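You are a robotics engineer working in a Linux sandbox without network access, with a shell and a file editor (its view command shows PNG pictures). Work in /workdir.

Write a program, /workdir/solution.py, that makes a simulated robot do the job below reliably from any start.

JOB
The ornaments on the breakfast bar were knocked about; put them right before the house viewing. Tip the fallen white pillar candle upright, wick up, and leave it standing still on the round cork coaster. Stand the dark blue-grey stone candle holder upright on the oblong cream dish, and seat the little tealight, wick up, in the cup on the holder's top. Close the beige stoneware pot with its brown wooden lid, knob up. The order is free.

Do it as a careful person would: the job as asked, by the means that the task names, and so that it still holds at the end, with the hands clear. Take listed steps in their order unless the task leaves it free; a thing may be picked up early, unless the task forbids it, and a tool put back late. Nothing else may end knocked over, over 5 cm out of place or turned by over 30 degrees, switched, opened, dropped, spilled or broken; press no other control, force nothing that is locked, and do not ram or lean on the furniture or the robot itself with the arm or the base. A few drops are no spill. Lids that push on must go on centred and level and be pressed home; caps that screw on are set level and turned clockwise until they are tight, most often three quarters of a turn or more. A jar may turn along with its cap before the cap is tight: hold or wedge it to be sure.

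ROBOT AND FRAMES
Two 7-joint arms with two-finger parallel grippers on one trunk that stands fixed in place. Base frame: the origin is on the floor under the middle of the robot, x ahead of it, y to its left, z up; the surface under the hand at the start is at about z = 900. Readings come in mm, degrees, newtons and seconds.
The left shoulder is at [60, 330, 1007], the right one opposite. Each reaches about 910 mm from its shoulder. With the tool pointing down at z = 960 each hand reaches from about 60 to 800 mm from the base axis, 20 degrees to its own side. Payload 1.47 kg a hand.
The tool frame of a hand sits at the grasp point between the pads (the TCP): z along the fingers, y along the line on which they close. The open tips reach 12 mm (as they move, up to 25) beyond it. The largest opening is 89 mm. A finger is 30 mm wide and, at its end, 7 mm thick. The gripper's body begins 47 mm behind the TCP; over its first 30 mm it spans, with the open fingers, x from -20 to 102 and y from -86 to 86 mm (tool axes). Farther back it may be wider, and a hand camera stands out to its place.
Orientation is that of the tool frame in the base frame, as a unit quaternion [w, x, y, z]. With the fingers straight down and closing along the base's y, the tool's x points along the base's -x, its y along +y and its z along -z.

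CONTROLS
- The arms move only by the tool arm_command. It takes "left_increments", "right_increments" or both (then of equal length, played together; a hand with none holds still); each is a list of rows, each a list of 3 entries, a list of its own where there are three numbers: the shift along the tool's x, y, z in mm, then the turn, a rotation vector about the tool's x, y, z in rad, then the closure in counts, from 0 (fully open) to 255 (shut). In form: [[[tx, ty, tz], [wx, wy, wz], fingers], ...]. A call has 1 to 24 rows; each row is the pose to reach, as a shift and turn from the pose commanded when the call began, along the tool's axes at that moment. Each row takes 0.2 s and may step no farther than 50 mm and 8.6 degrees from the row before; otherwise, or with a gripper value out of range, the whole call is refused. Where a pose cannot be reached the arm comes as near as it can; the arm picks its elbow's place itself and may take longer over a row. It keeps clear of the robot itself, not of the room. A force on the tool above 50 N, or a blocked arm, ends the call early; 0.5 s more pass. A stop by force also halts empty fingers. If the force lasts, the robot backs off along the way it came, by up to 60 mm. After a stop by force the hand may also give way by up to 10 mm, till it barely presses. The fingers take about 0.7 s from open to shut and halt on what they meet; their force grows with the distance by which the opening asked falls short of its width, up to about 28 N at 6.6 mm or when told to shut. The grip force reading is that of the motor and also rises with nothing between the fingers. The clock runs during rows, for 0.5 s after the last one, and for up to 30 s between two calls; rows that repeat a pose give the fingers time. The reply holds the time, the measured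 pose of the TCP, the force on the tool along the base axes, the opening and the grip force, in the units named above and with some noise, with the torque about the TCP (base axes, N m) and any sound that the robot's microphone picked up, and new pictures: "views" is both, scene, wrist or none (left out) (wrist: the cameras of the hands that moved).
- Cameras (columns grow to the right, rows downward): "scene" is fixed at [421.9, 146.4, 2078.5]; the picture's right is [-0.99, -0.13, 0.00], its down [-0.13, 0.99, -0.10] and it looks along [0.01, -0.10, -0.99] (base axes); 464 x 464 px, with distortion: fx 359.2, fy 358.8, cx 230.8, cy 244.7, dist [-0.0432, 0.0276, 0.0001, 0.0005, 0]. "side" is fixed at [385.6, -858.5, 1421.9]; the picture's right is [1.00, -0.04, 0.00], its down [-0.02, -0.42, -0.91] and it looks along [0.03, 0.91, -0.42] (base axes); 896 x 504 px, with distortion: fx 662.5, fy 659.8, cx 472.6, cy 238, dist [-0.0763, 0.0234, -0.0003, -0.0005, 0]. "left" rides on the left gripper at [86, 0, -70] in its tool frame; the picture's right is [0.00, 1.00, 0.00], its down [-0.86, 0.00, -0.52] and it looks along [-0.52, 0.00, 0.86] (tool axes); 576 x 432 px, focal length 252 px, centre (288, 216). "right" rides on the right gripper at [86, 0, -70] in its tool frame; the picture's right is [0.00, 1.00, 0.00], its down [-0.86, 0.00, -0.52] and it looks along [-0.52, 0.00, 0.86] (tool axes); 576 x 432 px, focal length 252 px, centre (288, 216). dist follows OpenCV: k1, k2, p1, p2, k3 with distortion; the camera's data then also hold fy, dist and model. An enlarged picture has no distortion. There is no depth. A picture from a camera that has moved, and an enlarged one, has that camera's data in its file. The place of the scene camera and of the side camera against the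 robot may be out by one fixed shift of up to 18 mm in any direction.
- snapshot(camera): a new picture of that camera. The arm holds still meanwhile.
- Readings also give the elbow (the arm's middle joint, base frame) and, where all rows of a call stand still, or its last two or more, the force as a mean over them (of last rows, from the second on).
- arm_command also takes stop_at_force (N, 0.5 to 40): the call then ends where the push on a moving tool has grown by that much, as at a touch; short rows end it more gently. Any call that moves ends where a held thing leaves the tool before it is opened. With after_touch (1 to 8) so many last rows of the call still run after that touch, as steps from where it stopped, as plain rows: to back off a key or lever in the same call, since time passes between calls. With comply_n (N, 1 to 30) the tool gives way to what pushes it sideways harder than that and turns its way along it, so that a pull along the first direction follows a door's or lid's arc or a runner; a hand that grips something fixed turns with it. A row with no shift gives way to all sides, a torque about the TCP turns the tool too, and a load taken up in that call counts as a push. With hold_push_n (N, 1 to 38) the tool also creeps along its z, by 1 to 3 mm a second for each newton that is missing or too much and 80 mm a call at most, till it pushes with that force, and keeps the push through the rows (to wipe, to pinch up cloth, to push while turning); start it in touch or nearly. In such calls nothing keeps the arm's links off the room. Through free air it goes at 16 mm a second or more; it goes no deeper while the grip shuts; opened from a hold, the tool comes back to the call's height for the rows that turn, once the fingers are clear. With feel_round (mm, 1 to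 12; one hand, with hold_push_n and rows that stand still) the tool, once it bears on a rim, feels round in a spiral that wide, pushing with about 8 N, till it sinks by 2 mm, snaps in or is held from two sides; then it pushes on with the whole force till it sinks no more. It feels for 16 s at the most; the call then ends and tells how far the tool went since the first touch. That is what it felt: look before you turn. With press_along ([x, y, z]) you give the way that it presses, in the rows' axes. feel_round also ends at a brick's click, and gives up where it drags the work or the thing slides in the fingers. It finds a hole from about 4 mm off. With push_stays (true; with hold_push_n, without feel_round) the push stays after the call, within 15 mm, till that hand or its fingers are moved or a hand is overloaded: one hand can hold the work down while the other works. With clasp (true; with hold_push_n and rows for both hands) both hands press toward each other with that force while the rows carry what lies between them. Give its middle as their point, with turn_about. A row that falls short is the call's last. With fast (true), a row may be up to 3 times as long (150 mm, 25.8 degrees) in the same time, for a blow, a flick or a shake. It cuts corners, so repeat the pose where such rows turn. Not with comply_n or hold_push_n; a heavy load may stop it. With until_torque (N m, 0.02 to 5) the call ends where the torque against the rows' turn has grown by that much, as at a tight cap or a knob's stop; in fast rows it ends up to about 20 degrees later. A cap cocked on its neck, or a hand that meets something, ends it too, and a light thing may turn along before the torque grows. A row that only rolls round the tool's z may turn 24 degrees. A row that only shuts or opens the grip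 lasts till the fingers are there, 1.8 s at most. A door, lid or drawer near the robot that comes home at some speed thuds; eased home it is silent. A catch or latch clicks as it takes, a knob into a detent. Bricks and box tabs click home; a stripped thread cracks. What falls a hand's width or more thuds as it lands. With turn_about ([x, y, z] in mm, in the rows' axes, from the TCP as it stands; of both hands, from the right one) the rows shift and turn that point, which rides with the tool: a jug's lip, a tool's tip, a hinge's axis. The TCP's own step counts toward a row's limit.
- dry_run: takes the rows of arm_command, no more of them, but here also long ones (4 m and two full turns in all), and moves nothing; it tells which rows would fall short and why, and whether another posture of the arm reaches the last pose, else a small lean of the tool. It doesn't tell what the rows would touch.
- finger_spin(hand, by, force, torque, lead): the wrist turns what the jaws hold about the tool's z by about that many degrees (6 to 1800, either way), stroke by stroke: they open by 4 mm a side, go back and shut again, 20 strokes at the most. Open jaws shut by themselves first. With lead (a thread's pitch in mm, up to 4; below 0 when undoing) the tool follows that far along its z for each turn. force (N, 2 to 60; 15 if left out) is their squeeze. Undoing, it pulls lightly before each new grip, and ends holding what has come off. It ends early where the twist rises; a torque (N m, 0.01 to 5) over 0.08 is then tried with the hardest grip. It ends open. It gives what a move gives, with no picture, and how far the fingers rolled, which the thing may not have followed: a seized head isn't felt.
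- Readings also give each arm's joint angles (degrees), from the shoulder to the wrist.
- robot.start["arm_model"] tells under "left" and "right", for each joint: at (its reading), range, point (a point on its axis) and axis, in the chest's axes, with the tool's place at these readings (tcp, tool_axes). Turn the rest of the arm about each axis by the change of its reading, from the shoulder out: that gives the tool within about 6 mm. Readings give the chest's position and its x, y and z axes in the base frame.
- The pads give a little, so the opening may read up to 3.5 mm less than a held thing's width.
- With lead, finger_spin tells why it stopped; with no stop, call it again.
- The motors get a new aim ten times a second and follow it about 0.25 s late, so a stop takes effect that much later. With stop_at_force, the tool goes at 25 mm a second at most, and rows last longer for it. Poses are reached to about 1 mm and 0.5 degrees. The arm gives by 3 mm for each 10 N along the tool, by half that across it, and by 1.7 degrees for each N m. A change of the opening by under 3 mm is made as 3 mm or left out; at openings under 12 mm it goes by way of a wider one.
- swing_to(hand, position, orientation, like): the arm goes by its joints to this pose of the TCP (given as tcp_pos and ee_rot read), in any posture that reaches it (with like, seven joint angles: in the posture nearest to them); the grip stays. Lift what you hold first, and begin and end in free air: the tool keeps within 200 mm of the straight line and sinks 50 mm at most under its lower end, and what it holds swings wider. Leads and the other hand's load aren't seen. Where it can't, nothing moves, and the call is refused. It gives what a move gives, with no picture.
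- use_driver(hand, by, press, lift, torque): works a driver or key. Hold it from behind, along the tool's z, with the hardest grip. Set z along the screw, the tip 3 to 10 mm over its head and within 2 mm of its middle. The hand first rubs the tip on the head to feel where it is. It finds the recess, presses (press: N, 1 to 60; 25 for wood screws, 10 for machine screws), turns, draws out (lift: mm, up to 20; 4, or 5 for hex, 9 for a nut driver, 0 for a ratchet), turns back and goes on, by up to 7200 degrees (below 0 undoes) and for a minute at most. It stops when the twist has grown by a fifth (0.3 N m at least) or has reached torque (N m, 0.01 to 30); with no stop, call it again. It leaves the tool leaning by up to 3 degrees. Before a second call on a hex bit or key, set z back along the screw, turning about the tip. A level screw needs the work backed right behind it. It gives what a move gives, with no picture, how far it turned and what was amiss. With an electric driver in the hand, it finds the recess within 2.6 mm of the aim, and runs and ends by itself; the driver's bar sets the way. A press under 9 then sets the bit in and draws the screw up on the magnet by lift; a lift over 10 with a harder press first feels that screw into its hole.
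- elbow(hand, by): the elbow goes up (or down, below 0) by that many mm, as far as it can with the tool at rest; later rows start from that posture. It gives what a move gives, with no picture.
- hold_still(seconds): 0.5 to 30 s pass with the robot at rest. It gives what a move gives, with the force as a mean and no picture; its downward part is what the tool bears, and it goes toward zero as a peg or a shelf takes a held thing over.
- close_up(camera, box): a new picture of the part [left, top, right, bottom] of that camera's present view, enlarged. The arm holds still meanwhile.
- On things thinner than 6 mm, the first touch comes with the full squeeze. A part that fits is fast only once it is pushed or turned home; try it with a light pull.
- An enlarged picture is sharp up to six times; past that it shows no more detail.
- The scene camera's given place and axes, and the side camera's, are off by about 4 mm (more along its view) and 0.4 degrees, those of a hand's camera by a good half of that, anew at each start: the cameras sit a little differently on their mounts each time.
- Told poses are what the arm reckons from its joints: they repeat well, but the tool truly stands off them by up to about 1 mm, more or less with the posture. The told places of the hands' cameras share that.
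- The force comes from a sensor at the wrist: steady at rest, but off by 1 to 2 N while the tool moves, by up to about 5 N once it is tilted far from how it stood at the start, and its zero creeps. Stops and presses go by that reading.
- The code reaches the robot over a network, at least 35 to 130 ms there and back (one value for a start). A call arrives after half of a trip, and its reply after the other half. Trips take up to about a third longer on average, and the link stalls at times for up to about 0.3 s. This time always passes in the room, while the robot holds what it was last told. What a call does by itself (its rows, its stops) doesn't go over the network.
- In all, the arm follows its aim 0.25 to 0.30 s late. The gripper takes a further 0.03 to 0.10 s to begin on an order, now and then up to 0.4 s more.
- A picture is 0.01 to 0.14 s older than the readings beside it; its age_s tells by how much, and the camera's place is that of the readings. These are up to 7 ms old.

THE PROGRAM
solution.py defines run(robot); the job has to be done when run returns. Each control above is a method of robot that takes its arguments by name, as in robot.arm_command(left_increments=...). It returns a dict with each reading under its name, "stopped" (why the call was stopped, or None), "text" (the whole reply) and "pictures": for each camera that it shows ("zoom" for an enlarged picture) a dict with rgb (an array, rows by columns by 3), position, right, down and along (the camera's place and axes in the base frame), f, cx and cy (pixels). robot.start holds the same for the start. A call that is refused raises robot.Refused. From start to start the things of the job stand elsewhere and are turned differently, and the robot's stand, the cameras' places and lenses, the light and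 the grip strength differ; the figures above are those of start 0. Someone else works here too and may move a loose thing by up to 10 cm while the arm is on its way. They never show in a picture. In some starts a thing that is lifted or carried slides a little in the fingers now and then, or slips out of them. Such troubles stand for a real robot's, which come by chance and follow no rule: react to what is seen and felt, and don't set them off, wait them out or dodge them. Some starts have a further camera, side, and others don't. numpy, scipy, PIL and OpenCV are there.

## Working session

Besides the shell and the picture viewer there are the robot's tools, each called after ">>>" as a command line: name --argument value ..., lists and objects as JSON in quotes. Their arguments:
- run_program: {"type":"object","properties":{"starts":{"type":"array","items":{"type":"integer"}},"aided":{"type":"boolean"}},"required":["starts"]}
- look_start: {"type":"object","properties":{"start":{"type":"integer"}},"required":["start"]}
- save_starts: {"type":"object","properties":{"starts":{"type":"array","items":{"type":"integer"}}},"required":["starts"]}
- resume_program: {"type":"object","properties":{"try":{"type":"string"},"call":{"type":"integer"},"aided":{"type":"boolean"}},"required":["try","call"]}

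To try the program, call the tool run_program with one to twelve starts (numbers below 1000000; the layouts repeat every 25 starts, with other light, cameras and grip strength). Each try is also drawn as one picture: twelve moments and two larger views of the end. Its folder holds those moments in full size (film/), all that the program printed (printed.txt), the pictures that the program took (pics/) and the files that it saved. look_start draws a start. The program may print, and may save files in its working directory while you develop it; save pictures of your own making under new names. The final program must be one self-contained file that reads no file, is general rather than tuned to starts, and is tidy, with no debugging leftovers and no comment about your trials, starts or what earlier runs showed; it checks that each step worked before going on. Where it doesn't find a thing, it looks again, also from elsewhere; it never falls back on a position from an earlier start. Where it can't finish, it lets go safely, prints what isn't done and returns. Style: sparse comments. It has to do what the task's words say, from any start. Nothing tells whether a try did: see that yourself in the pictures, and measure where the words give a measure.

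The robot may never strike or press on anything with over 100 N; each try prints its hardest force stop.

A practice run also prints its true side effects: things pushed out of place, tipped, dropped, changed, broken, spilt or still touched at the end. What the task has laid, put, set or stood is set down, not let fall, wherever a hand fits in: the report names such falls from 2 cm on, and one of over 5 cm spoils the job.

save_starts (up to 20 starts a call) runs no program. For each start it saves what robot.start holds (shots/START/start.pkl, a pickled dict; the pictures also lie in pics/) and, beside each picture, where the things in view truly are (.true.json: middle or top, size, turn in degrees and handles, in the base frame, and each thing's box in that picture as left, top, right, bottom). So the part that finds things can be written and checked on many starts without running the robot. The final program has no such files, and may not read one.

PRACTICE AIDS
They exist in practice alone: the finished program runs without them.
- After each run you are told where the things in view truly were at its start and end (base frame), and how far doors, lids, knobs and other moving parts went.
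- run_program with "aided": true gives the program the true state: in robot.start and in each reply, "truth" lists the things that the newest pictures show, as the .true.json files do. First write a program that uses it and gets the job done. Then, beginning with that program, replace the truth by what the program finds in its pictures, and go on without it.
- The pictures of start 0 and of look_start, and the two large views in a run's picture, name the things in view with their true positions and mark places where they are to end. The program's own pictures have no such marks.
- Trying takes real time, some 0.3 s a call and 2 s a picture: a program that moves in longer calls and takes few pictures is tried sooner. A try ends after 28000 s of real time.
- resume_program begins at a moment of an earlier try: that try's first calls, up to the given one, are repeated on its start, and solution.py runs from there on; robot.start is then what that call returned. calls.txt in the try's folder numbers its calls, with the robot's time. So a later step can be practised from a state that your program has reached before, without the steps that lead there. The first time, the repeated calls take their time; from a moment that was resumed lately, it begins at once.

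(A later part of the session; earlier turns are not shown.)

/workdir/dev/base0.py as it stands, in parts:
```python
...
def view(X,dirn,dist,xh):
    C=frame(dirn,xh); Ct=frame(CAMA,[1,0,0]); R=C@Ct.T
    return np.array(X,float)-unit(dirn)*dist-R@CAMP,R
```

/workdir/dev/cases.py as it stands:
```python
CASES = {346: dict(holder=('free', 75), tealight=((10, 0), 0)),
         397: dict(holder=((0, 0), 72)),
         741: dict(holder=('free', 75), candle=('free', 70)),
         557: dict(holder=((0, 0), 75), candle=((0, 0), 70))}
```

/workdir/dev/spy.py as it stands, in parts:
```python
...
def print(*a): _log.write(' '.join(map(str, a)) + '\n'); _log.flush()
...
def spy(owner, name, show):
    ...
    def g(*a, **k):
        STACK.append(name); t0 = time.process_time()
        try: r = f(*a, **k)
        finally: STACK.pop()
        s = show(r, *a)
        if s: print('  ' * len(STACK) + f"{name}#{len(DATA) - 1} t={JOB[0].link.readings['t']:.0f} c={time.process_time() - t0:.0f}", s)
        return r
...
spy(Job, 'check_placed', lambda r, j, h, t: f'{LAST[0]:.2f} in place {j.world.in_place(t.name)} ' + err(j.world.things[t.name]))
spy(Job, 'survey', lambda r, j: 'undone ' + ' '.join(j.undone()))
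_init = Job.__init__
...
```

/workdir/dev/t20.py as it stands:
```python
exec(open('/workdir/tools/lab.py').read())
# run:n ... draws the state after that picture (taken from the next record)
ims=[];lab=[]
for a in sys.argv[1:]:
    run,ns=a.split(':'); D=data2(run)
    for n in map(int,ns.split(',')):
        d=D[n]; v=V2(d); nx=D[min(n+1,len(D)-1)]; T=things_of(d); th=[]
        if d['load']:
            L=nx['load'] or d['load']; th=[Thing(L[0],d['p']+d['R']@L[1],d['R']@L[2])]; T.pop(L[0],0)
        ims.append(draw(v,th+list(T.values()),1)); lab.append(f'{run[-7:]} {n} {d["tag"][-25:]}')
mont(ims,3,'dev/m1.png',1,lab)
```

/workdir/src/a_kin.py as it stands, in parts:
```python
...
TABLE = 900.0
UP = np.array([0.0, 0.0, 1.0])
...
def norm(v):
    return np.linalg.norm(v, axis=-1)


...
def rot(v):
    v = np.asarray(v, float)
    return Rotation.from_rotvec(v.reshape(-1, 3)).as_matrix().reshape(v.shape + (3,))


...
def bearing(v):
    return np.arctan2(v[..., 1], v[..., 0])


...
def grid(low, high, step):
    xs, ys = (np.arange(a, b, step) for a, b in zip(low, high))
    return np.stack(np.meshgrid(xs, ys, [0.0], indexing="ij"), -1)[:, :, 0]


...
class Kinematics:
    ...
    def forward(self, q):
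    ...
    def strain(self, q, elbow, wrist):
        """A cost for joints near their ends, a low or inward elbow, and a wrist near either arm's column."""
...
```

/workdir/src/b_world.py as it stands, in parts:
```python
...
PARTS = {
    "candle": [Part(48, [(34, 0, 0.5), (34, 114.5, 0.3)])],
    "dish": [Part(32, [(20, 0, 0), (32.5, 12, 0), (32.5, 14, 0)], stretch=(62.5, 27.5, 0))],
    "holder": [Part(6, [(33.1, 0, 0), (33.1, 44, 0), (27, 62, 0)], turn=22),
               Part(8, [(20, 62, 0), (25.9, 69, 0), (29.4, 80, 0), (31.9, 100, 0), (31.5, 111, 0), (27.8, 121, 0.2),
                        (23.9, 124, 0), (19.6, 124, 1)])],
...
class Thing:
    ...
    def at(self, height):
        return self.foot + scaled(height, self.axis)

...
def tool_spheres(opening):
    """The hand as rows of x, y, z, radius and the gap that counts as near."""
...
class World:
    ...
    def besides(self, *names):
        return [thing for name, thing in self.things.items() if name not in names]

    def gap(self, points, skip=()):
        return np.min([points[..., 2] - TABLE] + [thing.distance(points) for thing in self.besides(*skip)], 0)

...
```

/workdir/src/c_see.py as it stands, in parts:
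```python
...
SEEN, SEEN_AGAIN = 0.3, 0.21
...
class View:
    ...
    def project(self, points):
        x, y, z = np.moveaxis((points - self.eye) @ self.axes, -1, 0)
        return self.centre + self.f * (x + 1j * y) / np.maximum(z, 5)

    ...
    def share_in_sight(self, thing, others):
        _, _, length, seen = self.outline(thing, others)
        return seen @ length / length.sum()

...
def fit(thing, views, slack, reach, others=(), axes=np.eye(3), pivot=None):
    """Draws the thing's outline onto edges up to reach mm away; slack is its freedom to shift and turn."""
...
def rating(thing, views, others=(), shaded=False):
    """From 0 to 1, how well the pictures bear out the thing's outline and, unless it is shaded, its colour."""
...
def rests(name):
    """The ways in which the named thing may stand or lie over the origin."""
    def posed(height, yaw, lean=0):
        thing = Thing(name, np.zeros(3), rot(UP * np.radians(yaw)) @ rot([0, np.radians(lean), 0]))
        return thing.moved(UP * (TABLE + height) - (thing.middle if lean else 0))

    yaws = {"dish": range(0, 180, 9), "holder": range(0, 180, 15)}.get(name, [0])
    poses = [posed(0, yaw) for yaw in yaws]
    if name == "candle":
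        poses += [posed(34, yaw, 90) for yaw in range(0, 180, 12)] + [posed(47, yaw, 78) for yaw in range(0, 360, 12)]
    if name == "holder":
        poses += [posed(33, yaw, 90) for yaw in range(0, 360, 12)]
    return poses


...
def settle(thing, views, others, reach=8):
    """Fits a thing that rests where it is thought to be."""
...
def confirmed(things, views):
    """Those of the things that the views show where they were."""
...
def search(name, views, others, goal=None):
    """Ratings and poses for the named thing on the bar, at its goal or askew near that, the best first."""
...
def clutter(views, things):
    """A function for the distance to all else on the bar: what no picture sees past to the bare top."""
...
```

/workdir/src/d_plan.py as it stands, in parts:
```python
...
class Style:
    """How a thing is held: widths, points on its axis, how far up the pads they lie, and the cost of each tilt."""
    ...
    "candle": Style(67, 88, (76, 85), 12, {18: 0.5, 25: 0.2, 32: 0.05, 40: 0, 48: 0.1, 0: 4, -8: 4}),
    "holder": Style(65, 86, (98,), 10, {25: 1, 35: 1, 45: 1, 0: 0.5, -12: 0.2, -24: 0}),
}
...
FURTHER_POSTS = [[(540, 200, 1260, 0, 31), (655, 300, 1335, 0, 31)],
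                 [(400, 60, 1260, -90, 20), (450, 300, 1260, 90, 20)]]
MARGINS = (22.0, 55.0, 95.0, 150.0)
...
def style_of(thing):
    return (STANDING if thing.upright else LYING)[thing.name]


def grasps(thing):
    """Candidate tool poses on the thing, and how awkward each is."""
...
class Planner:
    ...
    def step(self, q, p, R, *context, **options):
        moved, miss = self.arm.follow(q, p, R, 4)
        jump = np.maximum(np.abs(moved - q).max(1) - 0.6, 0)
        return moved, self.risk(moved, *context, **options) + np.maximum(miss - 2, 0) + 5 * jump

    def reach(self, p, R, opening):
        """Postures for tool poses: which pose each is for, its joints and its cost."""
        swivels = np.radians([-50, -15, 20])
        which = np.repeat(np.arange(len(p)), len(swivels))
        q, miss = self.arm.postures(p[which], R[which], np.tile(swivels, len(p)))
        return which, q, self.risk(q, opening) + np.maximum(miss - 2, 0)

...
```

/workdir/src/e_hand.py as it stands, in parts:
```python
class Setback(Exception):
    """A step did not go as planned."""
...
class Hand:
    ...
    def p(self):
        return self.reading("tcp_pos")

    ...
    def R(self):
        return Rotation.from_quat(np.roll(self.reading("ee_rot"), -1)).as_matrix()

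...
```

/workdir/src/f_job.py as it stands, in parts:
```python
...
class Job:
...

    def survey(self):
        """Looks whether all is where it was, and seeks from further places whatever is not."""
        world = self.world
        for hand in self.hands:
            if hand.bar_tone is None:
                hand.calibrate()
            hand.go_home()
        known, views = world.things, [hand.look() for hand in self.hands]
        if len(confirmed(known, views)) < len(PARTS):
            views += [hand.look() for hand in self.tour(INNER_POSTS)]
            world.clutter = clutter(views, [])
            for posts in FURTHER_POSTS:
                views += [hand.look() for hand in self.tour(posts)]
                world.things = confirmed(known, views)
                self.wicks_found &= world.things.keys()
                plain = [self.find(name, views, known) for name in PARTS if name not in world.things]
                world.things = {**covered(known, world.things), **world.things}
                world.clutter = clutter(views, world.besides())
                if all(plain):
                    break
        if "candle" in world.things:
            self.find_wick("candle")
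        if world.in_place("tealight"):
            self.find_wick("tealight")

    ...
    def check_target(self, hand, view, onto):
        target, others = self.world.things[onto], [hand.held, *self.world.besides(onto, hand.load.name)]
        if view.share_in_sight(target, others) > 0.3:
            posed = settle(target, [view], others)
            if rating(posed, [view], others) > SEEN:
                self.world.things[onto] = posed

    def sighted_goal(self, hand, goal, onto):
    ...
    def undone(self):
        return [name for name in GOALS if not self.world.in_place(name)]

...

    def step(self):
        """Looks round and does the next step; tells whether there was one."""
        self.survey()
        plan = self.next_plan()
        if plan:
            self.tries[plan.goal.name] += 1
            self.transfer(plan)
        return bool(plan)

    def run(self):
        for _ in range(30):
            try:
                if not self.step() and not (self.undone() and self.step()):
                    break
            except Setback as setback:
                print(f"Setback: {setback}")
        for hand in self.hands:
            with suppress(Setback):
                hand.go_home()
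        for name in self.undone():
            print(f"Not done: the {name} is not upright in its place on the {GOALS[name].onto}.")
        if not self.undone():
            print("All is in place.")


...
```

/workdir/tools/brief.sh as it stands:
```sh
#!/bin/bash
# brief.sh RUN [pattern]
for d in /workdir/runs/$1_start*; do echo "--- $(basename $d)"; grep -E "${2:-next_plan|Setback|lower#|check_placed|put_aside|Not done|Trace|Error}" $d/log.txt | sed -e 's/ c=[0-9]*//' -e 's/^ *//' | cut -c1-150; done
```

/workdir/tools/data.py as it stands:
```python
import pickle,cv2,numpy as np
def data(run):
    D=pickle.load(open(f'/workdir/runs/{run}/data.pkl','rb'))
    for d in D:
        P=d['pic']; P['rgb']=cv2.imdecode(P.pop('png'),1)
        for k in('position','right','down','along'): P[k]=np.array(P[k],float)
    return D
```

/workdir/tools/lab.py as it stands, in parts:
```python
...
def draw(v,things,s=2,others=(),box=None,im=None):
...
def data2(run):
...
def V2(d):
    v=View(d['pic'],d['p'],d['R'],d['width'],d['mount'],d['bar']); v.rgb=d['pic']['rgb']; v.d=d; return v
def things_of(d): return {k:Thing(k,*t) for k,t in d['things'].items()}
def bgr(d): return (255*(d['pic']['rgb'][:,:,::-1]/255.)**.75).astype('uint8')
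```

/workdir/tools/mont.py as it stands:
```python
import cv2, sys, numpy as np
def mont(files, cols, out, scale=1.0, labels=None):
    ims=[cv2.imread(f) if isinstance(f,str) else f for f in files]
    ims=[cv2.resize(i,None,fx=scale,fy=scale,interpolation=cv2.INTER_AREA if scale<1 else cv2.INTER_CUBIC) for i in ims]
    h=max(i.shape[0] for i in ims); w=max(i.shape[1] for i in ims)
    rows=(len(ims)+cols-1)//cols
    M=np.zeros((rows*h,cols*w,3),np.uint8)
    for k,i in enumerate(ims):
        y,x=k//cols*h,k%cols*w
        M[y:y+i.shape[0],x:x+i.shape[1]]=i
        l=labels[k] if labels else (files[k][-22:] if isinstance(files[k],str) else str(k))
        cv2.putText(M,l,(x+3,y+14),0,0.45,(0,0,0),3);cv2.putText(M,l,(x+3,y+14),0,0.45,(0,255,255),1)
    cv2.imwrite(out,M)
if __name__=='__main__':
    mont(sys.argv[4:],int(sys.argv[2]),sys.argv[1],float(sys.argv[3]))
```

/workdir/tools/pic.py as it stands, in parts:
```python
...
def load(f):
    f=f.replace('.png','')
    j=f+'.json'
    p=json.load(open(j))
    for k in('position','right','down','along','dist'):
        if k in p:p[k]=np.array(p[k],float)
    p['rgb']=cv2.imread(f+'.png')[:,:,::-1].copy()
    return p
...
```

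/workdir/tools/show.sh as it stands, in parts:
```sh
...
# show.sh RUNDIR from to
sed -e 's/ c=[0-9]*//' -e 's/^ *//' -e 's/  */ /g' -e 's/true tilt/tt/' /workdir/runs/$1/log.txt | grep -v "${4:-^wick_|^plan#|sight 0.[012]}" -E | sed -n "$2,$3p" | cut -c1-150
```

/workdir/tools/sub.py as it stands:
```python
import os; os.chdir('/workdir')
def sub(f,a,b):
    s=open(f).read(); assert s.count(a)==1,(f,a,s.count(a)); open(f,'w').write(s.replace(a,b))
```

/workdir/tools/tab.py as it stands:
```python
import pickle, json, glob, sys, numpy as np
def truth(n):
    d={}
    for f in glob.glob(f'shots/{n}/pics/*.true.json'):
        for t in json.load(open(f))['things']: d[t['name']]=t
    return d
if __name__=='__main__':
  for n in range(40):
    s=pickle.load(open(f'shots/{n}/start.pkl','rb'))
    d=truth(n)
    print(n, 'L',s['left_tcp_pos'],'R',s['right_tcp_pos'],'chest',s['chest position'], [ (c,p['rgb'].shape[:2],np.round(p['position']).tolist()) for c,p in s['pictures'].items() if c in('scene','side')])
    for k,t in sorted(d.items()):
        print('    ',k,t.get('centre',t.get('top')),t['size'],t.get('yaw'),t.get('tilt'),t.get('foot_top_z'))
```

```bash
cd /workdir && tools/brief.sh 022 'SPOIL|next_plan|Setback|put_aside|Not done|Trace|Error|lower#.* False|search#.*(holder|candle).* lean [1-9]' | sed -E 's/(search#[0-9]+ t=[0-9]+ [0-9.]+) [0-9.* -]+/\1 /' | cut -c1-130 | uniq -c | sed 's/^ *1 //' | grep -v -E "search#9 |candle>coaster left cost 0.6|lid>pot"
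```

```text
--- 022_start0
search#11 t=60 0.72 candle [555.8  56.4 933.4] lean 89.5 ERR [-0.2  1.4 -0.6] true tilt 90
next_plan#37 t=195 == holder>dish right cost 3.0 yaw 0 tilt 75
SPOIL holder ('free', 75)
Setback: spoilt
search#50 t=292 0.54 holder [530.8 -11.  933.5] lean 89.7 ERR [-1.2  1.  -0.5] 
next_plan#50 t=292 == holder>dish right cost 1.0 yaw 2 tilt -12
Setback: the holder is not where it was seen
search#60 t=375 0.53 holder [531.  -11.  933.4] lean 89.9 ERR [-1.   1.  -0.6] 
next_plan#60 t=375 == holder>dish right cost 1.1 yaw 1 tilt -12
Setback: the holder is not where it was seen
search#70 t=456 0.52 holder [530.6 -10.7 933.7] lean 89.9 ERR [-1.4  1.3 -0.3] 
next_plan#70 t=456 == holder>dish right cost 1.1 yaw 2 tilt -12
Setback: the holder is not where it was seen
search#80 t=538 0.54 holder [530.8 -10.9 933.2] lean 89.0 ERR [-1.2  1.1 -0.8] true tilt 90
next_plan#80 t=538 == holder>dish right cost 1.0 yaw 3 tilt -11
Setback: the holder is not where it was seen
search#90 t=620 0.54 holder [530.8 -11.2 933. ] lean 89.9 ERR [-1.2  0.8 -1. ] true tilt 90
next_plan#90 t=620 == holder>dish right cost 1.1 yaw 2 tilt -12
Setback: the holder is not where it was seen
search#100 t=701 0.52 holder [530.8 -11.6 934. ] lean 90.0 ERR [-1.2  0.4 -0. ] tr
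Not done: the holder is not upright in its place on the dish.
Not done: the tealight is not upright in its place on the holder.
--- 022_start3
search#11 t=60 0.58 candle [557.1  -8.7 943.6] lean 74.9 ERR [ 1.1  1.3 -4.4] true tilt 75
next_plan#38 t=192 == holder>dish right cost 2.4 yaw -4 tilt 75
SPOIL holder ((0, 0), 72)
Setback: spoilt
Setback: the right arm fell short
search#51 t=289 0.47 holder [552.7 128.4 941. ] lean 91.5 ERR [ 1.7  3.4 -0. ] true 
next_plan#51 t=289 == holder>dish left cost 0.5 yaw 14 tilt -14
next_plan#61 t=349 == tealight>holder left cost 0.3 yaw 15 tilt 0
--- 022_start6
search#11 t=61 0.66 candle [619.6  -7.6 934.1] lean 89.6 ERR [-0.4  0.4  0.1] true tilt 90
next_plan#23 t=135 == candle>coaster left cost 2.9 yaw -92 tilt 25
SPOIL candle ('free', 70)
Setback: spoilt
Setback: the left arm fell short
search#36 t=236 0.72 candle [ 481.2 -132.   933.5] lean 89.0 ERR [-3.8  1.  -0.5] 
next_plan#43 t=278 == candle>coaster right cost 0.9 yaw 177 tilt 33
next_plan#69 t=412 == holder>dish right cost 1.9 yaw 1 tilt 75
SPOIL holder ('free', 75)
Setback: spoilt
search#82 t=508 0.56 holder [532.5 -88.4 932.8] lean 89.4 ERR [-0.5  0.6 -1.2] true tilt 90
next_plan#82 t=508 == holder>dish right cost 0.5 yaw 7 tilt -11
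Setback: the holder is not where it was seen
search#92 t=590 0.52 holder [532.4 -88.5 931.9] lean 88.6 ERR [-0.6  0.5 -2.1] true tilt 90
next_plan#92 t=590 == holder>dish right cost 0.5 yaw 7 tilt -11
next_plan#102 t=648 == tealight>holder left cost 1.6 yaw 30 tilt 16
--- 022_start7
search#11 t=63 0.64 candle [605.8 -43.7 931.1] lean 90.2 ERR [ 1.8  1.3 -2.9] true tilt 90
SPOIL candle ((0, 0), 70)
Setback: spoilt
search#28 t=192 0.70 candle [553.8 492.4 936. ] lean 86.6 ERR [-4.2 -1.6 -1. ] tru
next_plan#50 t=329 == holder>dish right cost 1.7 yaw -1 tilt 75
SPOIL holder ((0, 0), 75)
Setback: spoilt
search#63 t=426 0.49 holder [ 448.5 -212.9  936.9] lean 87.6 ERR [ 1.5  0.1 -4.1] tr
next_plan#63 t=426 == holder>dish right cost 0.6 yaw 73 tilt -22
Setback: the holder is not where it was seen
search#73 t=511 0.49 holder [ 448.7 -212.8  937.7] lean 87.6 ERR [ 1.7  0.2 -3.3] tr
next_plan#73 t=511 == holder>dish right cost 0.6 yaw 73 tilt -22
Setback: the holder is not where it was seen
search#83 t=597 0.50 holder [ 448.4 -212.4  937.6] lean 87.9 ERR [ 1.4  0.6 -3.4] tr
next_plan#83 t=597 == holder>dish right cost 0.6 yaw 73 tilt -22
Setback: the holder is not where it was seen
search#93 t=682 0.48 holder [ 448.6 -212.7  937.2] lean 87.4 ERR [ 1.6  0.3 -3.8] tr
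next_plan#93 t=682 == holder>dish right cost 0.6 yaw 73 tilt -21
Setback: the holder is not where it was seen
search#103 t=768 0.46 holder [ 448.9 -213.   937.4] lean 87.7 ERR [ 1.9 -0.  -3.6] t
next_plan#103 t=768 == holder>dish right cost 0.6 yaw 73 tilt -22
Setback: the holder is not where it was seen
search#113 t=854 0.47 holder [ 449.  -213.2  936.7] lean 86.8 ERR [ 2.  -0.2 -4.3] 
Not done: the candle is not upright in its place on the coaster.
Not done: the holder is not upright in its place on the dish.
Not done: the tealight is not upright in its place on the holder.
```

```bash
cd /workdir && export OMP_NUM_THREADS=1; c() { sed -e 's/ c=[0-9]*//' -e 's/  */ /g' | cut -c1-170; }; grep -E "rating.*holder" runs/022_start[067]/log.txt | cut -d: -f2 | c | sed -n '3,6p;17,20p;23,26p'; grep -n "" runs/022_start3/log.txt | sed -n '/SPOIL/,/next_plan#61/p' | grep -E "confirmed|search|check_target|check_placed" | c; grep -E " plan#.*candle" runs/022_start7/log.txt | c | head -3;  python dev/t20.py 022_start0:51,52 022_start7:64,65,22 022_start3:45
```

```text
 rating 0.44 holder [532.4 -11.7 933.9] lean 88.8 ERR [ 0.4 0.3 -0.1] true tilt 90
 rating 0.27 holder [532.3 -12. 933.7] lean 88.8 ERR [ 0.3 -0. -0.3] true tilt 90
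 rating 0.44 holder [532.6 -11.7 933.8] lean 88.7 ERR [ 0.6 0.3 -0.2] true tilt 90
 rating 0.26 holder [532.4 -12. 933.7] lean 88.7 ERR [ 0.4 0. -0.3] true tilt 90
 rating 0.44 holder [533.2 -88.5 932.6] lean 88.8 ERR [ 0.2 0.5 -1.4] true tilt 90
 rating 0.45 holder [532.8 -88.4 932.6] lean 88.8 ERR [-0.2 0.6 -1.4] true tilt 90
 rating 0.59 holder [ 736.5 -419.2 962.2] lean 0.0 ERR [2.5 2.8 0.2] true tilt 0
 rating 0.55 holder [ 735.5 -419.6 962.4] lean 0.0 ERR [1.5 2.4 0.4] true tilt 0
 rating 0.38 holder [ 447.4 -211.3 941. ] lean 88.0 ERR [ 0.4 1.7 -0. ] true tilt 89
 rating 0.23 holder [ 446.5 -213. 940.8] lean 88.0 ERR [-0.5 -0. -0.2] true tilt 89
 rating 0.40 holder [ 447.6 -211.6 940.9] lean 88.0 ERR [ 0.6 1.4 -0.1] true tilt 89
 rating 0.24 holder [ 446.5 -212.8 940.8] lean 88.0 ERR [-0.5 0.2 -0.2] true tilt 89
70:check_target#41 t=215 0.00 sight 0.00 dish [500.1 89.2 907.8] lean 0.0 ERR [ 0.1 1.2 -0.2] true tilt 0
73:check_target#42 t=220 0.62 sight 0.28 dish [500.1 89.2 907.8] lean 0.0 ERR [ 0.1 1.2 -0.2] true tilt 0
76:check_target#43 t=223 0.00 sight 0.00 dish [500.1 89.2 907.8] lean 0.0 ERR [ 0.1 1.2 -0.2] true tilt 0
80: confirmed#45 t=243 dish 0.57/3 pot 0.00/0 coas 0.36/4 teal 0.70/3 cand 0.62/3 lid 0.53/1 hold 0.00/11
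81: confirmed#51 t=289 dish 0.52/1 pot 0.25/2 coas 0.44/3 teal 0.53/0 cand 0.58/2 lid 0.49/2 hold 0.01/3
82: search#51 t=289 0.47 0.42 0.39 0.30 0.29 0.27 0.26 0.12* 0.12* 0.11* 0.10* 0.09* 0.03* holder [552.7 128.4 941. ] lean 91.5 ERR [ 1.7 3.4 -0. ] true tilt 91
90:check_target#54 t=321 0.29 sight 0.61 dish [500.1 89.2 907.8] lean 0.0 ERR [-17.9 -3.8 -0.2] true tilt 0
93:check_target#55 t=326 0.00 sight 0.00 dish [500.1 89.2 907.8] lean 0.0 ERR [-17.9 -3.8 -0.2] true tilt 0
96:check_target#56 t=329 0.01 sight 0.15 dish [500.1 89.2 907.8] lean 0.0 ERR [-17.9 -3.8 -0.2] true tilt 0
99:check_target#57 t=334 0.01 sight 0.06 dish [500.1 89.2 907.8] lean 0.0 ERR [-17.9 -3.8 -0.2] true tilt 0
103:check_placed#59 t=342 0.48 in place True holder [503.6 84.9 967.9] lean 0.5 ERR [ 0.6 0.9 -0.1] true tilt 0
104: confirmed#61 t=349 coas 0.39/4 pot 0.00/0 dish 0.36/10 teal 0.71/3 cand 0.56/3 lid 0.54/2 hold 0.39/4
 plan#15 t=63 candle>coaster left cost 0.6 yaw -92 tilt 32
 plan#34 t=236 candle>coaster left cost 19.4 
 plan#50 t=329 candle>coaster left cost 19.4 
```

View /workdir/dev/m1.png

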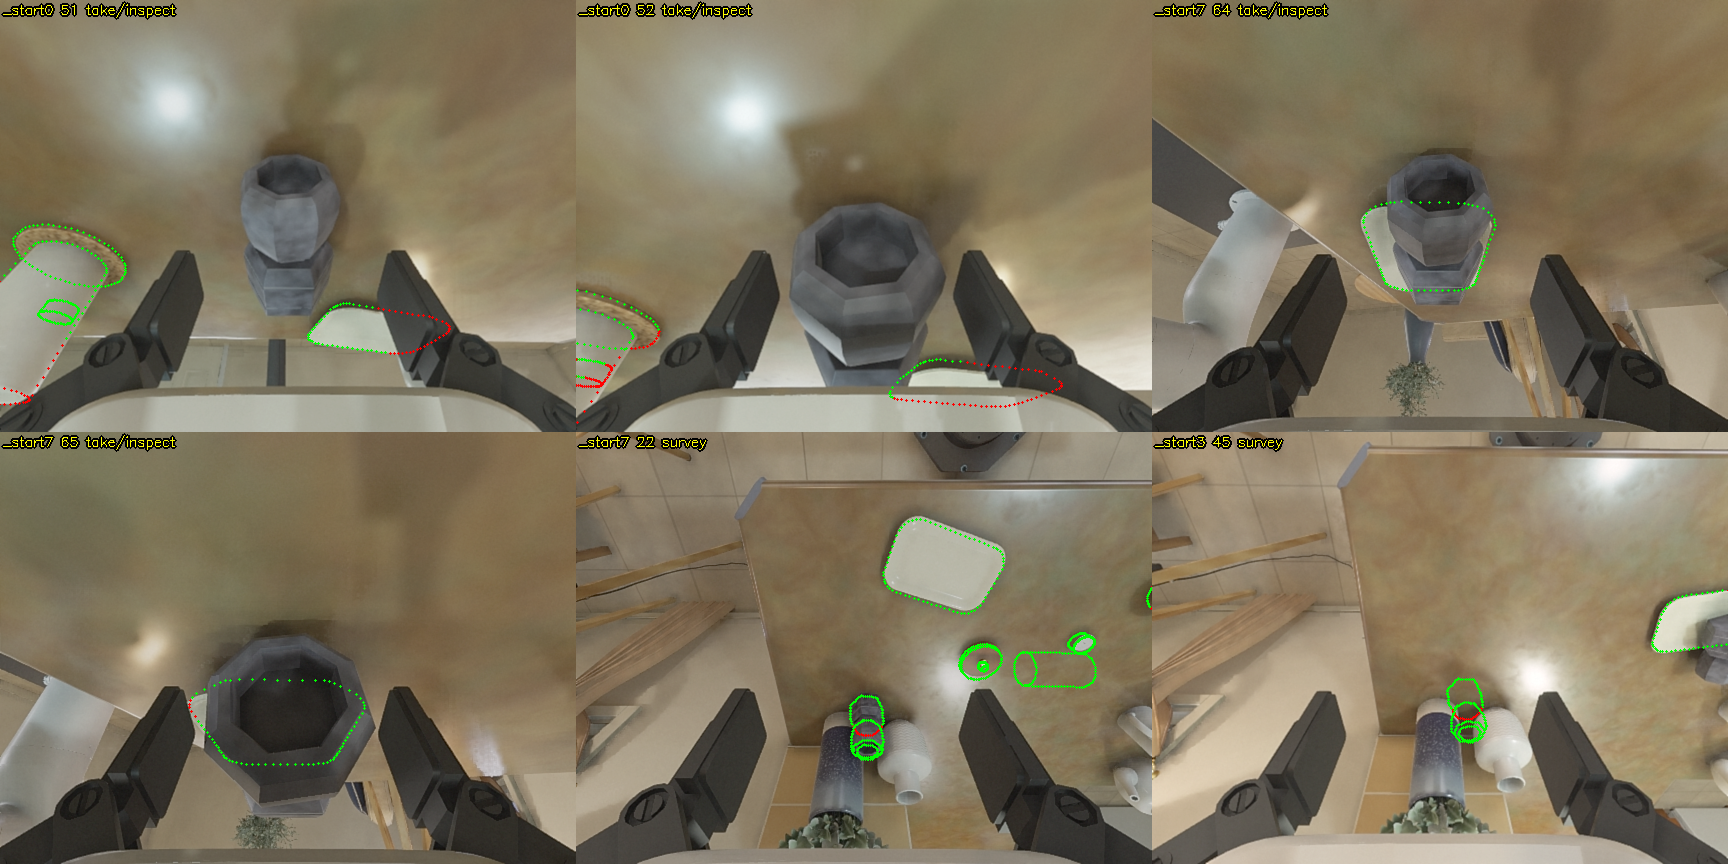

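```bash
cd /workdir && export OMP_NUM_THREADS=1; grep -E "check_target" runs/01[6-9]_start*/log.txt runs/02*_start*/log.txt | awk '$7>0.3 && $5<0.3' | sed -e 's/ c=[0-9]*//' -e 's/  */ /g' -e 's/runs.//' -e 's/.log.txt//' -e 's/\[[^]]*\] lean [0-9.]*//' | cut -c1-110; cat dev/t23.py
```

```text
exec(open('/workdir/tools/lab.py').read())
# candle plans from the saved truth of all layouts, no clutter
s=pickle.load(open('shots/0/start.pkl','rb'))
for a in sys.argv[1:]:
  for f in sorted(glob.glob(f'runs/{a}_start*')):
    D=data2(f[5:]); V=[V2(d) for d in D if not d['zoom'] and d['tag']=='survey'][4:10]; W=World(); W.things=things_of([d for d in D if 'wick' in d['tag']][0])
    W.clutter=clutter(V,W.besides()); P=[Planner(W,Kinematics(s['arm_model'][k],s['chest position'])) for k in('left','right')]; out=[]
    if W.things['candle'].axis[1]<0: W.things['candle']=W.things['candle'].reversed()
    for th in (W.things['candle'],W.things['candle'].reversed()):
      for k,p in enumerate(P):
        c,i,q=p.pick(th,W.goal('candle'),'coaster'); out.append(f"{'LR'[k]} {c:.1f} "+('' if i is None else f"t{np.degrees(np.arcsin(grasps(th)[1][i][2,0])):.0f}"))
    print(f[-7:],' | '.join(out))
```

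```bash
cd /workdir && export OMP_NUM_THREADS=1; python - <<'E'
import re,glob
n=0
for f in sorted(glob.glob('runs/01[6-9]_start*/log.txt')+glob.glob('runs/02*_start*/log.txt')):
    for l in open(f):
        m=re.search(r'check_target#(\d+) t=\d+ c=\d+ (-?[\d.]+) sight ([\d.]+) (\w+).*ERR (\[[^\]]*\])',l)
        if m and float(m[3])>.3:
            n+=1
            if float(m[2])<.3: print(f[5:-8],*m.groups())
print(n)
E
python - <<'E'
exec(open('tools/sub.py').read())
sub('src/c_see.py','''    def posed(height, yaw, lean=0):
        thing = Thing(name, np.zeros(3), rot(UP * np.radians(yaw)) @ rot([0, np.radians(lean), 0]))
''','''    def posed(height, *angles):
        thing = Thing(name, np.zeros(3), Rotation.from_euler("ZYZ", (*angles, 0, 0)[:3], degrees=True).as_matrix())
''')
sub('src/c_see.py','(thing.middle if lean else 0))','(0 if thing.upright else thing.middle))')
sub('src/c_see.py','''[posed(33, yaw, 90) for yaw in range(0, 360, 12)]''','''[posed(34, yaw, 90, -face) for yaw, face in product(range(0, 360, 15), (22, 82, 142))]''')
sub('src/d_plan.py','''"holder": Style(65, 86, (98,), 10,''','''"holder": Style(68, 86, (98,), 10,''')
E
cat > dev/t27.py <<'E'
exec(open('/workdir/tools/lab.py').read())
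for a in sys.argv[1:]:
    run,n=a.split(':'); n0=n=int(n); D=data2(run); S=[]; name='holder'
    while len(S)<8:
        if D[n]['tag']=='survey': S.append(D[n])
        n-=1
    V=[V2(d) for d in S]; T=things_of(D[n0+1]); T.pop(name,0); t=S[0]['truth'][name]
    t0=time.time(); F=search(name,V,list(T.values())); th=F[0][1]
    print(a,f'{time.time()-t0:.0f}s',np.array([f[0] for f in F]),'err',th.at(62)-t['centre'],f"lean {th.lean:.1f}/{t['tilt']}")
    v=V2(D[n0+1]); th=settle(th,[v],list(T.values())); print('  ',rating(th,[v],list(T.values())),end=' ')
    v=V2(D[n0+2]); th=fit(th,[v],[3,3,.3,0,0,0],5,list(T.values())); print(rating(th,[v],list(T.values()),True))
E
python dev/t27.py 022_start0:50 022_start0:60 022_start7:63 022_start6:82 022_start3:51
```

```text
019_start3 74 0.01 0.31 dish [-2.   0.1 -0. ]
020_start1 71 0.27 0.32 dish [ 1.  -0.3 -0.5]
022_start3 54 0.29 0.61 dish [-17.9  -3.8  -0.2]
230
022_start0:50 5s [0.59 0.57 0.57 0.56 0.52 0.44 0.43] err [-1.09  0.06 -1.13] lean 89.2/90
   0.5984527968283344 0.5555341533840913
022_start0:60 5s [0.6  0.58 0.57 0.54 0.54 0.44 0.44] err [-0.78  0.1  -1.37] lean 89.2/90
   0.5955897453312191 0.5659737820307388
022_start7:63 7s [0.51 0.51 0.49 0.42 0.35 0.33 0.31] err [ 1.43 -0.12 -3.76] lean 88.1/89
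   0.5539772082883746 0.5266679457530528
022_start6:82 6s [0.61 0.61 0.6  0.6  0.6  0.6  0.36] err [-0.37  0.04 -1.38] lean 89.4/90
   0.6029381177348839 0.5725990915142003
022_start3:51 5s [0.5  0.49 0.49 0.41 0.4  0.3  0.29] err [ 1.53  2.65 -0.12] lean 91.0/91
   0.584296401253953 0.581928686179109
```

```bash
cd /workdir && export OMP_NUM_THREADS=1; python - <<'E'
exec(open('tools/sub.py').read())
sub('src/f_job.py','''        if view.share_in_sight(target, others) > 0.3:
            posed = settle(target, [view], others)
            if rating(posed, [view], others) > SEEN:
                self.world.things[onto] = posed
''','''        sight = view.share_in_sight(target, others)
        if sight > 0.3:
            posed = settle(target, [view], others)
            if rating(posed, [view], others) > SEEN:
                self.world.things[onto] = posed
            elif sight > 0.55:
                raise Setback(f"the {onto} is not where it was seen")
''')
E
cat > dev/t28.py <<'E'
exec(open('/workdir/tools/lab.py').read())
s=pickle.load(open('shots/0/start.pkl','rb'))
run,n,name=sys.argv[1].split(':'); n0=n=int(n); D=data2(run); S=[]
while len(S)<8:
    if D[n]['tag']=='survey': S.append(D[n])
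    n-=1
V=[V2(d) for d in S]; W=World(); W.things=things_of(D[n0+1]); W.clutter=clutter(V,W.besides()); th=W.things[name]; print(th.middle,th.axis)
P=Planner(W,Kinematics(s['arm_model']['left'],s['chest position'])); p,R,e=grasps(th); st=style_of(th); T=tool_spheres(st.opening)
w,q,c=P.reach(p,R,st.opening)
for i in range(0,len(p),2):
    cc=p[i]+T[:,:3]@R[i].T; g=W.clutter(cc)-T[:,3]; g2=W.gap(cc)-T[:,3]; j=np.where(w==i)[0]; j=j[c[j].argmin()]; pts,_,pp,_=P.arm.forward(q[j:j+1])
    print(f"yaw {np.degrees(bearing(R[i,:,0])):.0f} tilt {np.degrees(np.arcsin(R[i,2,0])):.0f} clutter {g.min():.0f} {T[g.argmin(),:3]} gap {g2.min():.0f} {T[g2.argmin(),:3]} cost {c[j]:.1f} miss {norm(pp[0]-p[i]):.0f} strain {P.arm.strain(q[j:j+1],pts[:,3],pts[:,5])[0]:.1f}")
G=grid((300,200),(900,800),2); H=np.max([(W.clutter(G+UP*(TABLE+z))<0)*z for z in range(45,410,10)],0)
im=cv2.applyColorMap((H/400*255).astype('uint8'),cv2.COLORMAP_TURBO); im[H==0]=0
for t in W.things.values(): cv2.line(im,*[(int((P[1]-200)/2),int((P[0]-300)/2)) for P in (t.foot,t.at(t.height))],(0,255,0),int(t.radius))
mont([cv2.resize(im,(432,432)),bgr([d for d in S if d['side']=='left'][-1])[:,72:504]],2,'dev/m1.png',1,['',''])
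E
python dev/t28.py 022_start7:34:candle
```

```text
[555.15 494.16 935.82] [ 0.62  0.78 -0.06]
yaw -128 tilt 21 clutter -24 [   0.    0. -185.] gap 10 [ 0.   47.5   8.84] cost 14.4 miss 0 strain 0.1
yaw -128 tilt 28 clutter -41 [   0.    0. -185.] gap 10 [ 0.   47.5   8.84] cost 22.9 miss 0 strain 0.1
yaw -128 tilt 35 clutter -60 [   0.    0. -185.] gap 9 [  0.   0. -69.] cost 32.6 miss 0 strain 0.2
yaw -128 tilt 43 clutter -67 [   0.    0. -185.] gap 4 [  0.   0. -69.] cost 38.7 miss 2 strain 3.3
yaw -128 tilt 51 clutter -61 [   0.    0. -185.] gap 1 [  0.   0. -69.] cost 164.4 miss 37 strain 106.9
yaw 52 tilt -3 clutter -8 [ 88.   0. -78.] gap 10 [-11.5  -47.5    8.84] cost 6.9 miss 0 strain 0.0
yaw 52 tilt -11 clutter -9 [ 88.   0. -78.] gap 10 [-11.5  -47.5    8.84] cost 7.3 miss 0 strain 0.0
```

View /workdir/dev/m1.png

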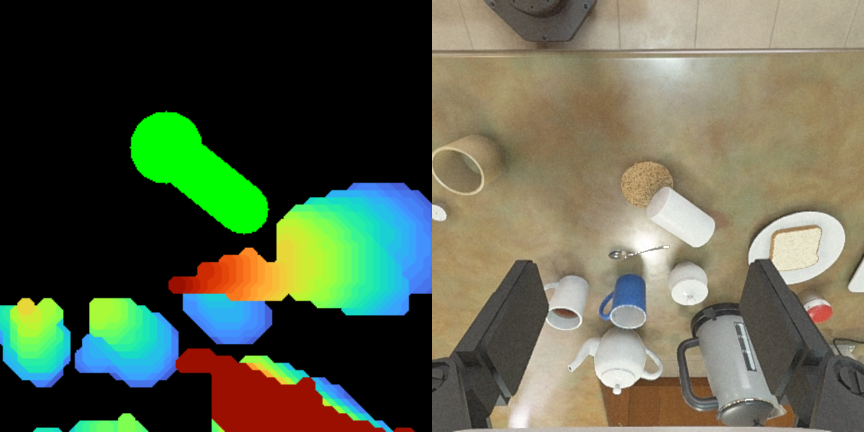

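```bash
cd /workdir && export OMP_NUM_THREADS=1; python - <<'E'
exec(open('tools/sub.py').read())
f='src/f_job.py'
sub(f,'def survey(self):','def survey(self, thorough):')
sub(f,'if len(confirmed(known, views)) < len(PARTS):','if thorough or len(confirmed(known, views)) < len(PARTS):')
sub(f,'if all(plain):','if all(plain) and not thorough:')
sub(f,'def step(self):','def step(self, thorough=False):')
sub(f,'        self.survey()\n','        self.survey(thorough)\n')
sub(f,'(self.undone() and self.step())','(self.undone() and self.step(thorough=True))')
sub('src/d_plan.py','(450, 300, 1260, 90, 20)]]','(450, 300, 1260, 90, 20), (460, 640, 1300, 180, 0)]]')
sub('dev/spy.py',"spy(Job, 'survey', lambda r, j: ","spy(Job, 'survey', lambda r, j, *a: ")
E
./build.sh dev/cases.py dev/odd.py dev/spy.py
```

```text
1450 solution.py
```

>>> run_program --starts '[0,7]' --aided true

```text
start 0: the program ran to its end; ended at 620 s after 254 calls; force stops 0; side effects: tealight tipped; picture: runs/023_start0/film.png
truly, at the start (base frame, mm): pillar candle middle [556.0, 55.0, 934.0], turned -2.0 degrees; coaster middle [458.0, 213.0, 903.0], turned 170.0 degrees; stone candle holder middle [684.0, -322.0, 962.0], turned -68.0 degrees; butter dish middle [307.0, -149.0, 908.0], turned 74.0 degrees; tealight middle [346.0, 290.0, 908.0], turned -75.0 degrees; candle holder cup top [684.0, -322.0, 1007.0], turned -90.0 degrees; wooden lid middle [550.0, -85.0, 916.0], turned -89.0 degrees; stoneware pot middle [441.0, 467.0, 937.0], turned -152.0 degrees
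truly, at the end (base frame, mm): pillar candle middle [458.0, 214.0, 965.0], turned -84.0 degrees; coaster middle [458.0, 213.0, 903.0], turned 170.0 degrees; stone candle holder middle [308.0, -149.0, 968.0], turned -81.0 degrees; butter dish middle [307.0, -149.0, 908.0], turned 74.0 degrees; tealight middle [310.0, -149.0, 1032.0], turned -81.0 degrees; candle holder cup top [308.0, -149.0, 1013.0], turned -103.0 degrees; wooden lid middle [441.0, 468.0, 986.0], turned -90.0 degrees; stoneware pot middle [441.0, 467.0, 937.0], turned -152.0 degrees; leaf bunch middle [750.0, -370.0, 1092.0], turned -90.0 degrees; teaspoon middle [615.0, 510.0, 907.0], turned -82.0 degrees
truly, parts that move: kettle switch turns from 0 (shut) to 14 (open) degrees: 0 at the start, 0 to 0 on the way, 0 at the end
All is in place. setbacks 4

start 7: the program ran to its end; ended at 739 s after 302 calls; force stops 0; side effects: none; picture: runs/023_start7/film.png
truly, at the start (base frame, mm): pillar candle middle [604.0, -45.0, 934.0], turned -2.0 degrees; coaster middle [518.0, 443.0, 903.0], turned -68.0 degrees; stone candle holder middle [734.0, -422.0, 962.0], turned -68.0 degrees; butter dish middle [410.0, -294.0, 908.0], turned -108.0 degrees; tealight middle [557.0, 9.0, 908.0], turned 36.0 degrees; candle holder cup top [734.0, -422.0, 1007.0], turned -90.0 degrees; wooden lid middle [600.0, -185.0, 916.0], turned -89.0 degrees; stoneware pot middle [448.0, 133.0, 937.0], turned -48.0 degrees
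truly, at the end (base frame, mm): pillar candle middle [517.0, 422.0, 965.0], turned -83.0 degrees; coaster middle [517.0, 421.0, 903.0], turned -68.0 degrees; stone candle holder middle [415.0, -297.0, 968.0], turned -89.0 degrees; butter dish middle [414.0, -297.0, 908.0], turned -106.0 degrees; tealight middle [416.0, -298.0, 1022.0], turned 34.0 degrees; candle holder cup top [415.0, -297.0, 1013.0], turned -111.0 degrees; wooden lid middle [448.0, 133.0, 986.0], turned -89.0 degrees; stoneware pot middle [448.0, 133.0, 937.0], turned -48.0 degrees; leaf bunch middle [800.0, -470.0, 1092.0], turned -90.0 degrees
truly, parts that move: kettle switch turns from 0 (shut) to 14 (open) degrees: 0 at the start, 0 to 0 on the way, 0 at the end; dial turns from 0 (shut) to 355 (open) degrees: 0 at the start, 0 to 0 on the way, 0 at the end
All is in place. setbacks 3
```

```bash
cd /workdir && tools/brief.sh 023 'SPOIL|next_plan|Setback|put_aside|Not done|Trace|Error|lower#.* False|search#.*(holder|candle).* lean [1-9]' | sed -E 's/(search#[0-9]+ t=[0-9]+ [0-9.]+) [0-9.* -]+/\1 /' | cut -c1-130 | uniq -c | sed 's/^ *1 //' | grep -v -E "search#11 |candle>coaster left cost 0.6|lid>pot"
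```

```text
--- 023_start0
next_plan#37 t=192 == holder>dish right cost 2.7 yaw 0 tilt 75
Setback: stopped in row 8 (right hand): the force on the tool changed by as much as was asked
next_plan#45 t=263 == holder>dish right cost 0.7 yaw -46 tilt 75
Setback: stopped in row 8 (right hand): the held thing left the tool
next_plan#54 t=346 == holder>dish right cost 0.4 yaw -87 tilt 75
SPOIL holder ('free', 75)
Setback: spoilt
search#67 t=440 0.59 holder [554.2  -3.2 932.9] lean 89.5 ERR [-0.8 -0.2 -1.1] t
next_plan#67 t=440 == holder>dish right cost 0.9 yaw -22 tilt -12
next_plan#77 t=497 == tealight>holder left cost 0.4 yaw -105 tilt 0
SPOIL tealight ((10, 0), 0)
Setback: spoilt
--- 023_start7
SPOIL candle ((0, 0), 70)
Setback: spoilt
search#28 t=191 0.70 candle [517.6 505.4 936.5] lean 86.9 ERR [-2.4 -3.6 -0.5] true
next_plan#39 t=252 == candle>coaster left cost 4.0 yaw -92 tilt 21
next_plan#73 t=447 == holder>dish right cost 1.7 yaw 0 tilt 75
SPOIL holder ((0, 0), 75)
Setback: spoilt
search#86 t=543 0.54 holder [ 447.2 -365.4  936.4] lean 92.8 ERR [ 0.2 -0.4 -5.6] tr
next_plan#86 t=543 == holder>dish right cost 0.6 yaw -42 tilt -27
next_plan#96 t=604 == tealight>holder right cost 0.3 yaw -15 tilt 0
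Setback: stopped in row 9 (right hand): the held thing left the tool
next_plan#107 t=689 == tealight>holder right cost 0.3 yaw -30 tilt 0
```

```bash
cd /workdir && export OMP_NUM_THREADS=1; sed -n '/SPOIL tealight/,$p' runs/023_start0/log.txt | grep -v -E "in_grip|route|check_target" | sed -e 's/ c=[0-9]*//' -e 's/  */ /g' | cut -c1-200; cat > dev/t29.py <<'E'
exec(open('/workdir/tools/lab.py').read())
D=data2('023_start0'); S=[d for d in D[82:] if d['tag']=='survey']; T=things_of(D[-1]); ims=[]
for d in S[:8]:
    v=V2(d); z=v.project(T['tealight'].middle); x,y=int(z.real),int(z.imag)
    if 30<x<546 and 30<y<400: ims.append(draw(v,[T['tealight']],5,box=(x-30,y-30,x+30,y+30)))
mont(ims,4,'dev/m1.png',1,['']*len(ims))
E
python dev/t29.py
```

```text
SPOIL tealight ((10, 0), 0)
 stop: the force on the tool changed by as much [318.3, -148.3, 1064.6] F [-0.1, -0.3, -0.3] w 37.6 
Setback: spoilt
 confirmed#84 t=544 coas 0.39/3 pot 0.38/2 dish 0.63/2 cand 0.64/0 lid 0.44/2 hold 0.48/2 teal 0.00/9
 confirmed#90 t=590 coas 0.47/1 pot 0.37/3 dish 0.70/0 cand 0.68/1 lid 0.51/2 hold 0.48/0 teal 0.02/5
 search#90 t=590 0.32 0.32 0.32 0.31 0.31 0.29 0.19* 0.19* 0.19* 0.16* 0.16* 0.16* 0.12* tealight [ 310.6 -149.3 1028.1] lean 8.6 ERR [ 0.6 -0.3 -3.9] true tilt 43
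 confirmed#94 t=615 coas 0.49/1 pot 0.41/2 dish 0.71/0 cand 0.68/1 lid 0.50/2 hold 0.50/0 teal 0.02/460
 search#94 t=615 0.33 0.31 0.31 0.30 0.30 0.29 0.20* 0.19* 0.18* 0.17* 0.17* 0.16* 0.13* tealight [ 308.2 -150. 1020.5] lean 0.0 ERR [ -1.8 -1. -11.5] true tilt 43
 wick_vote#95 t=615 tealight left vote 0
 wick_mark#97 t=615 4.9 axis [0. 0. 1.] facing 0.76
 wick_vote#97 t=615 tealight right vote 1.0
survey#97 t=615 undone 
All is in place.
```

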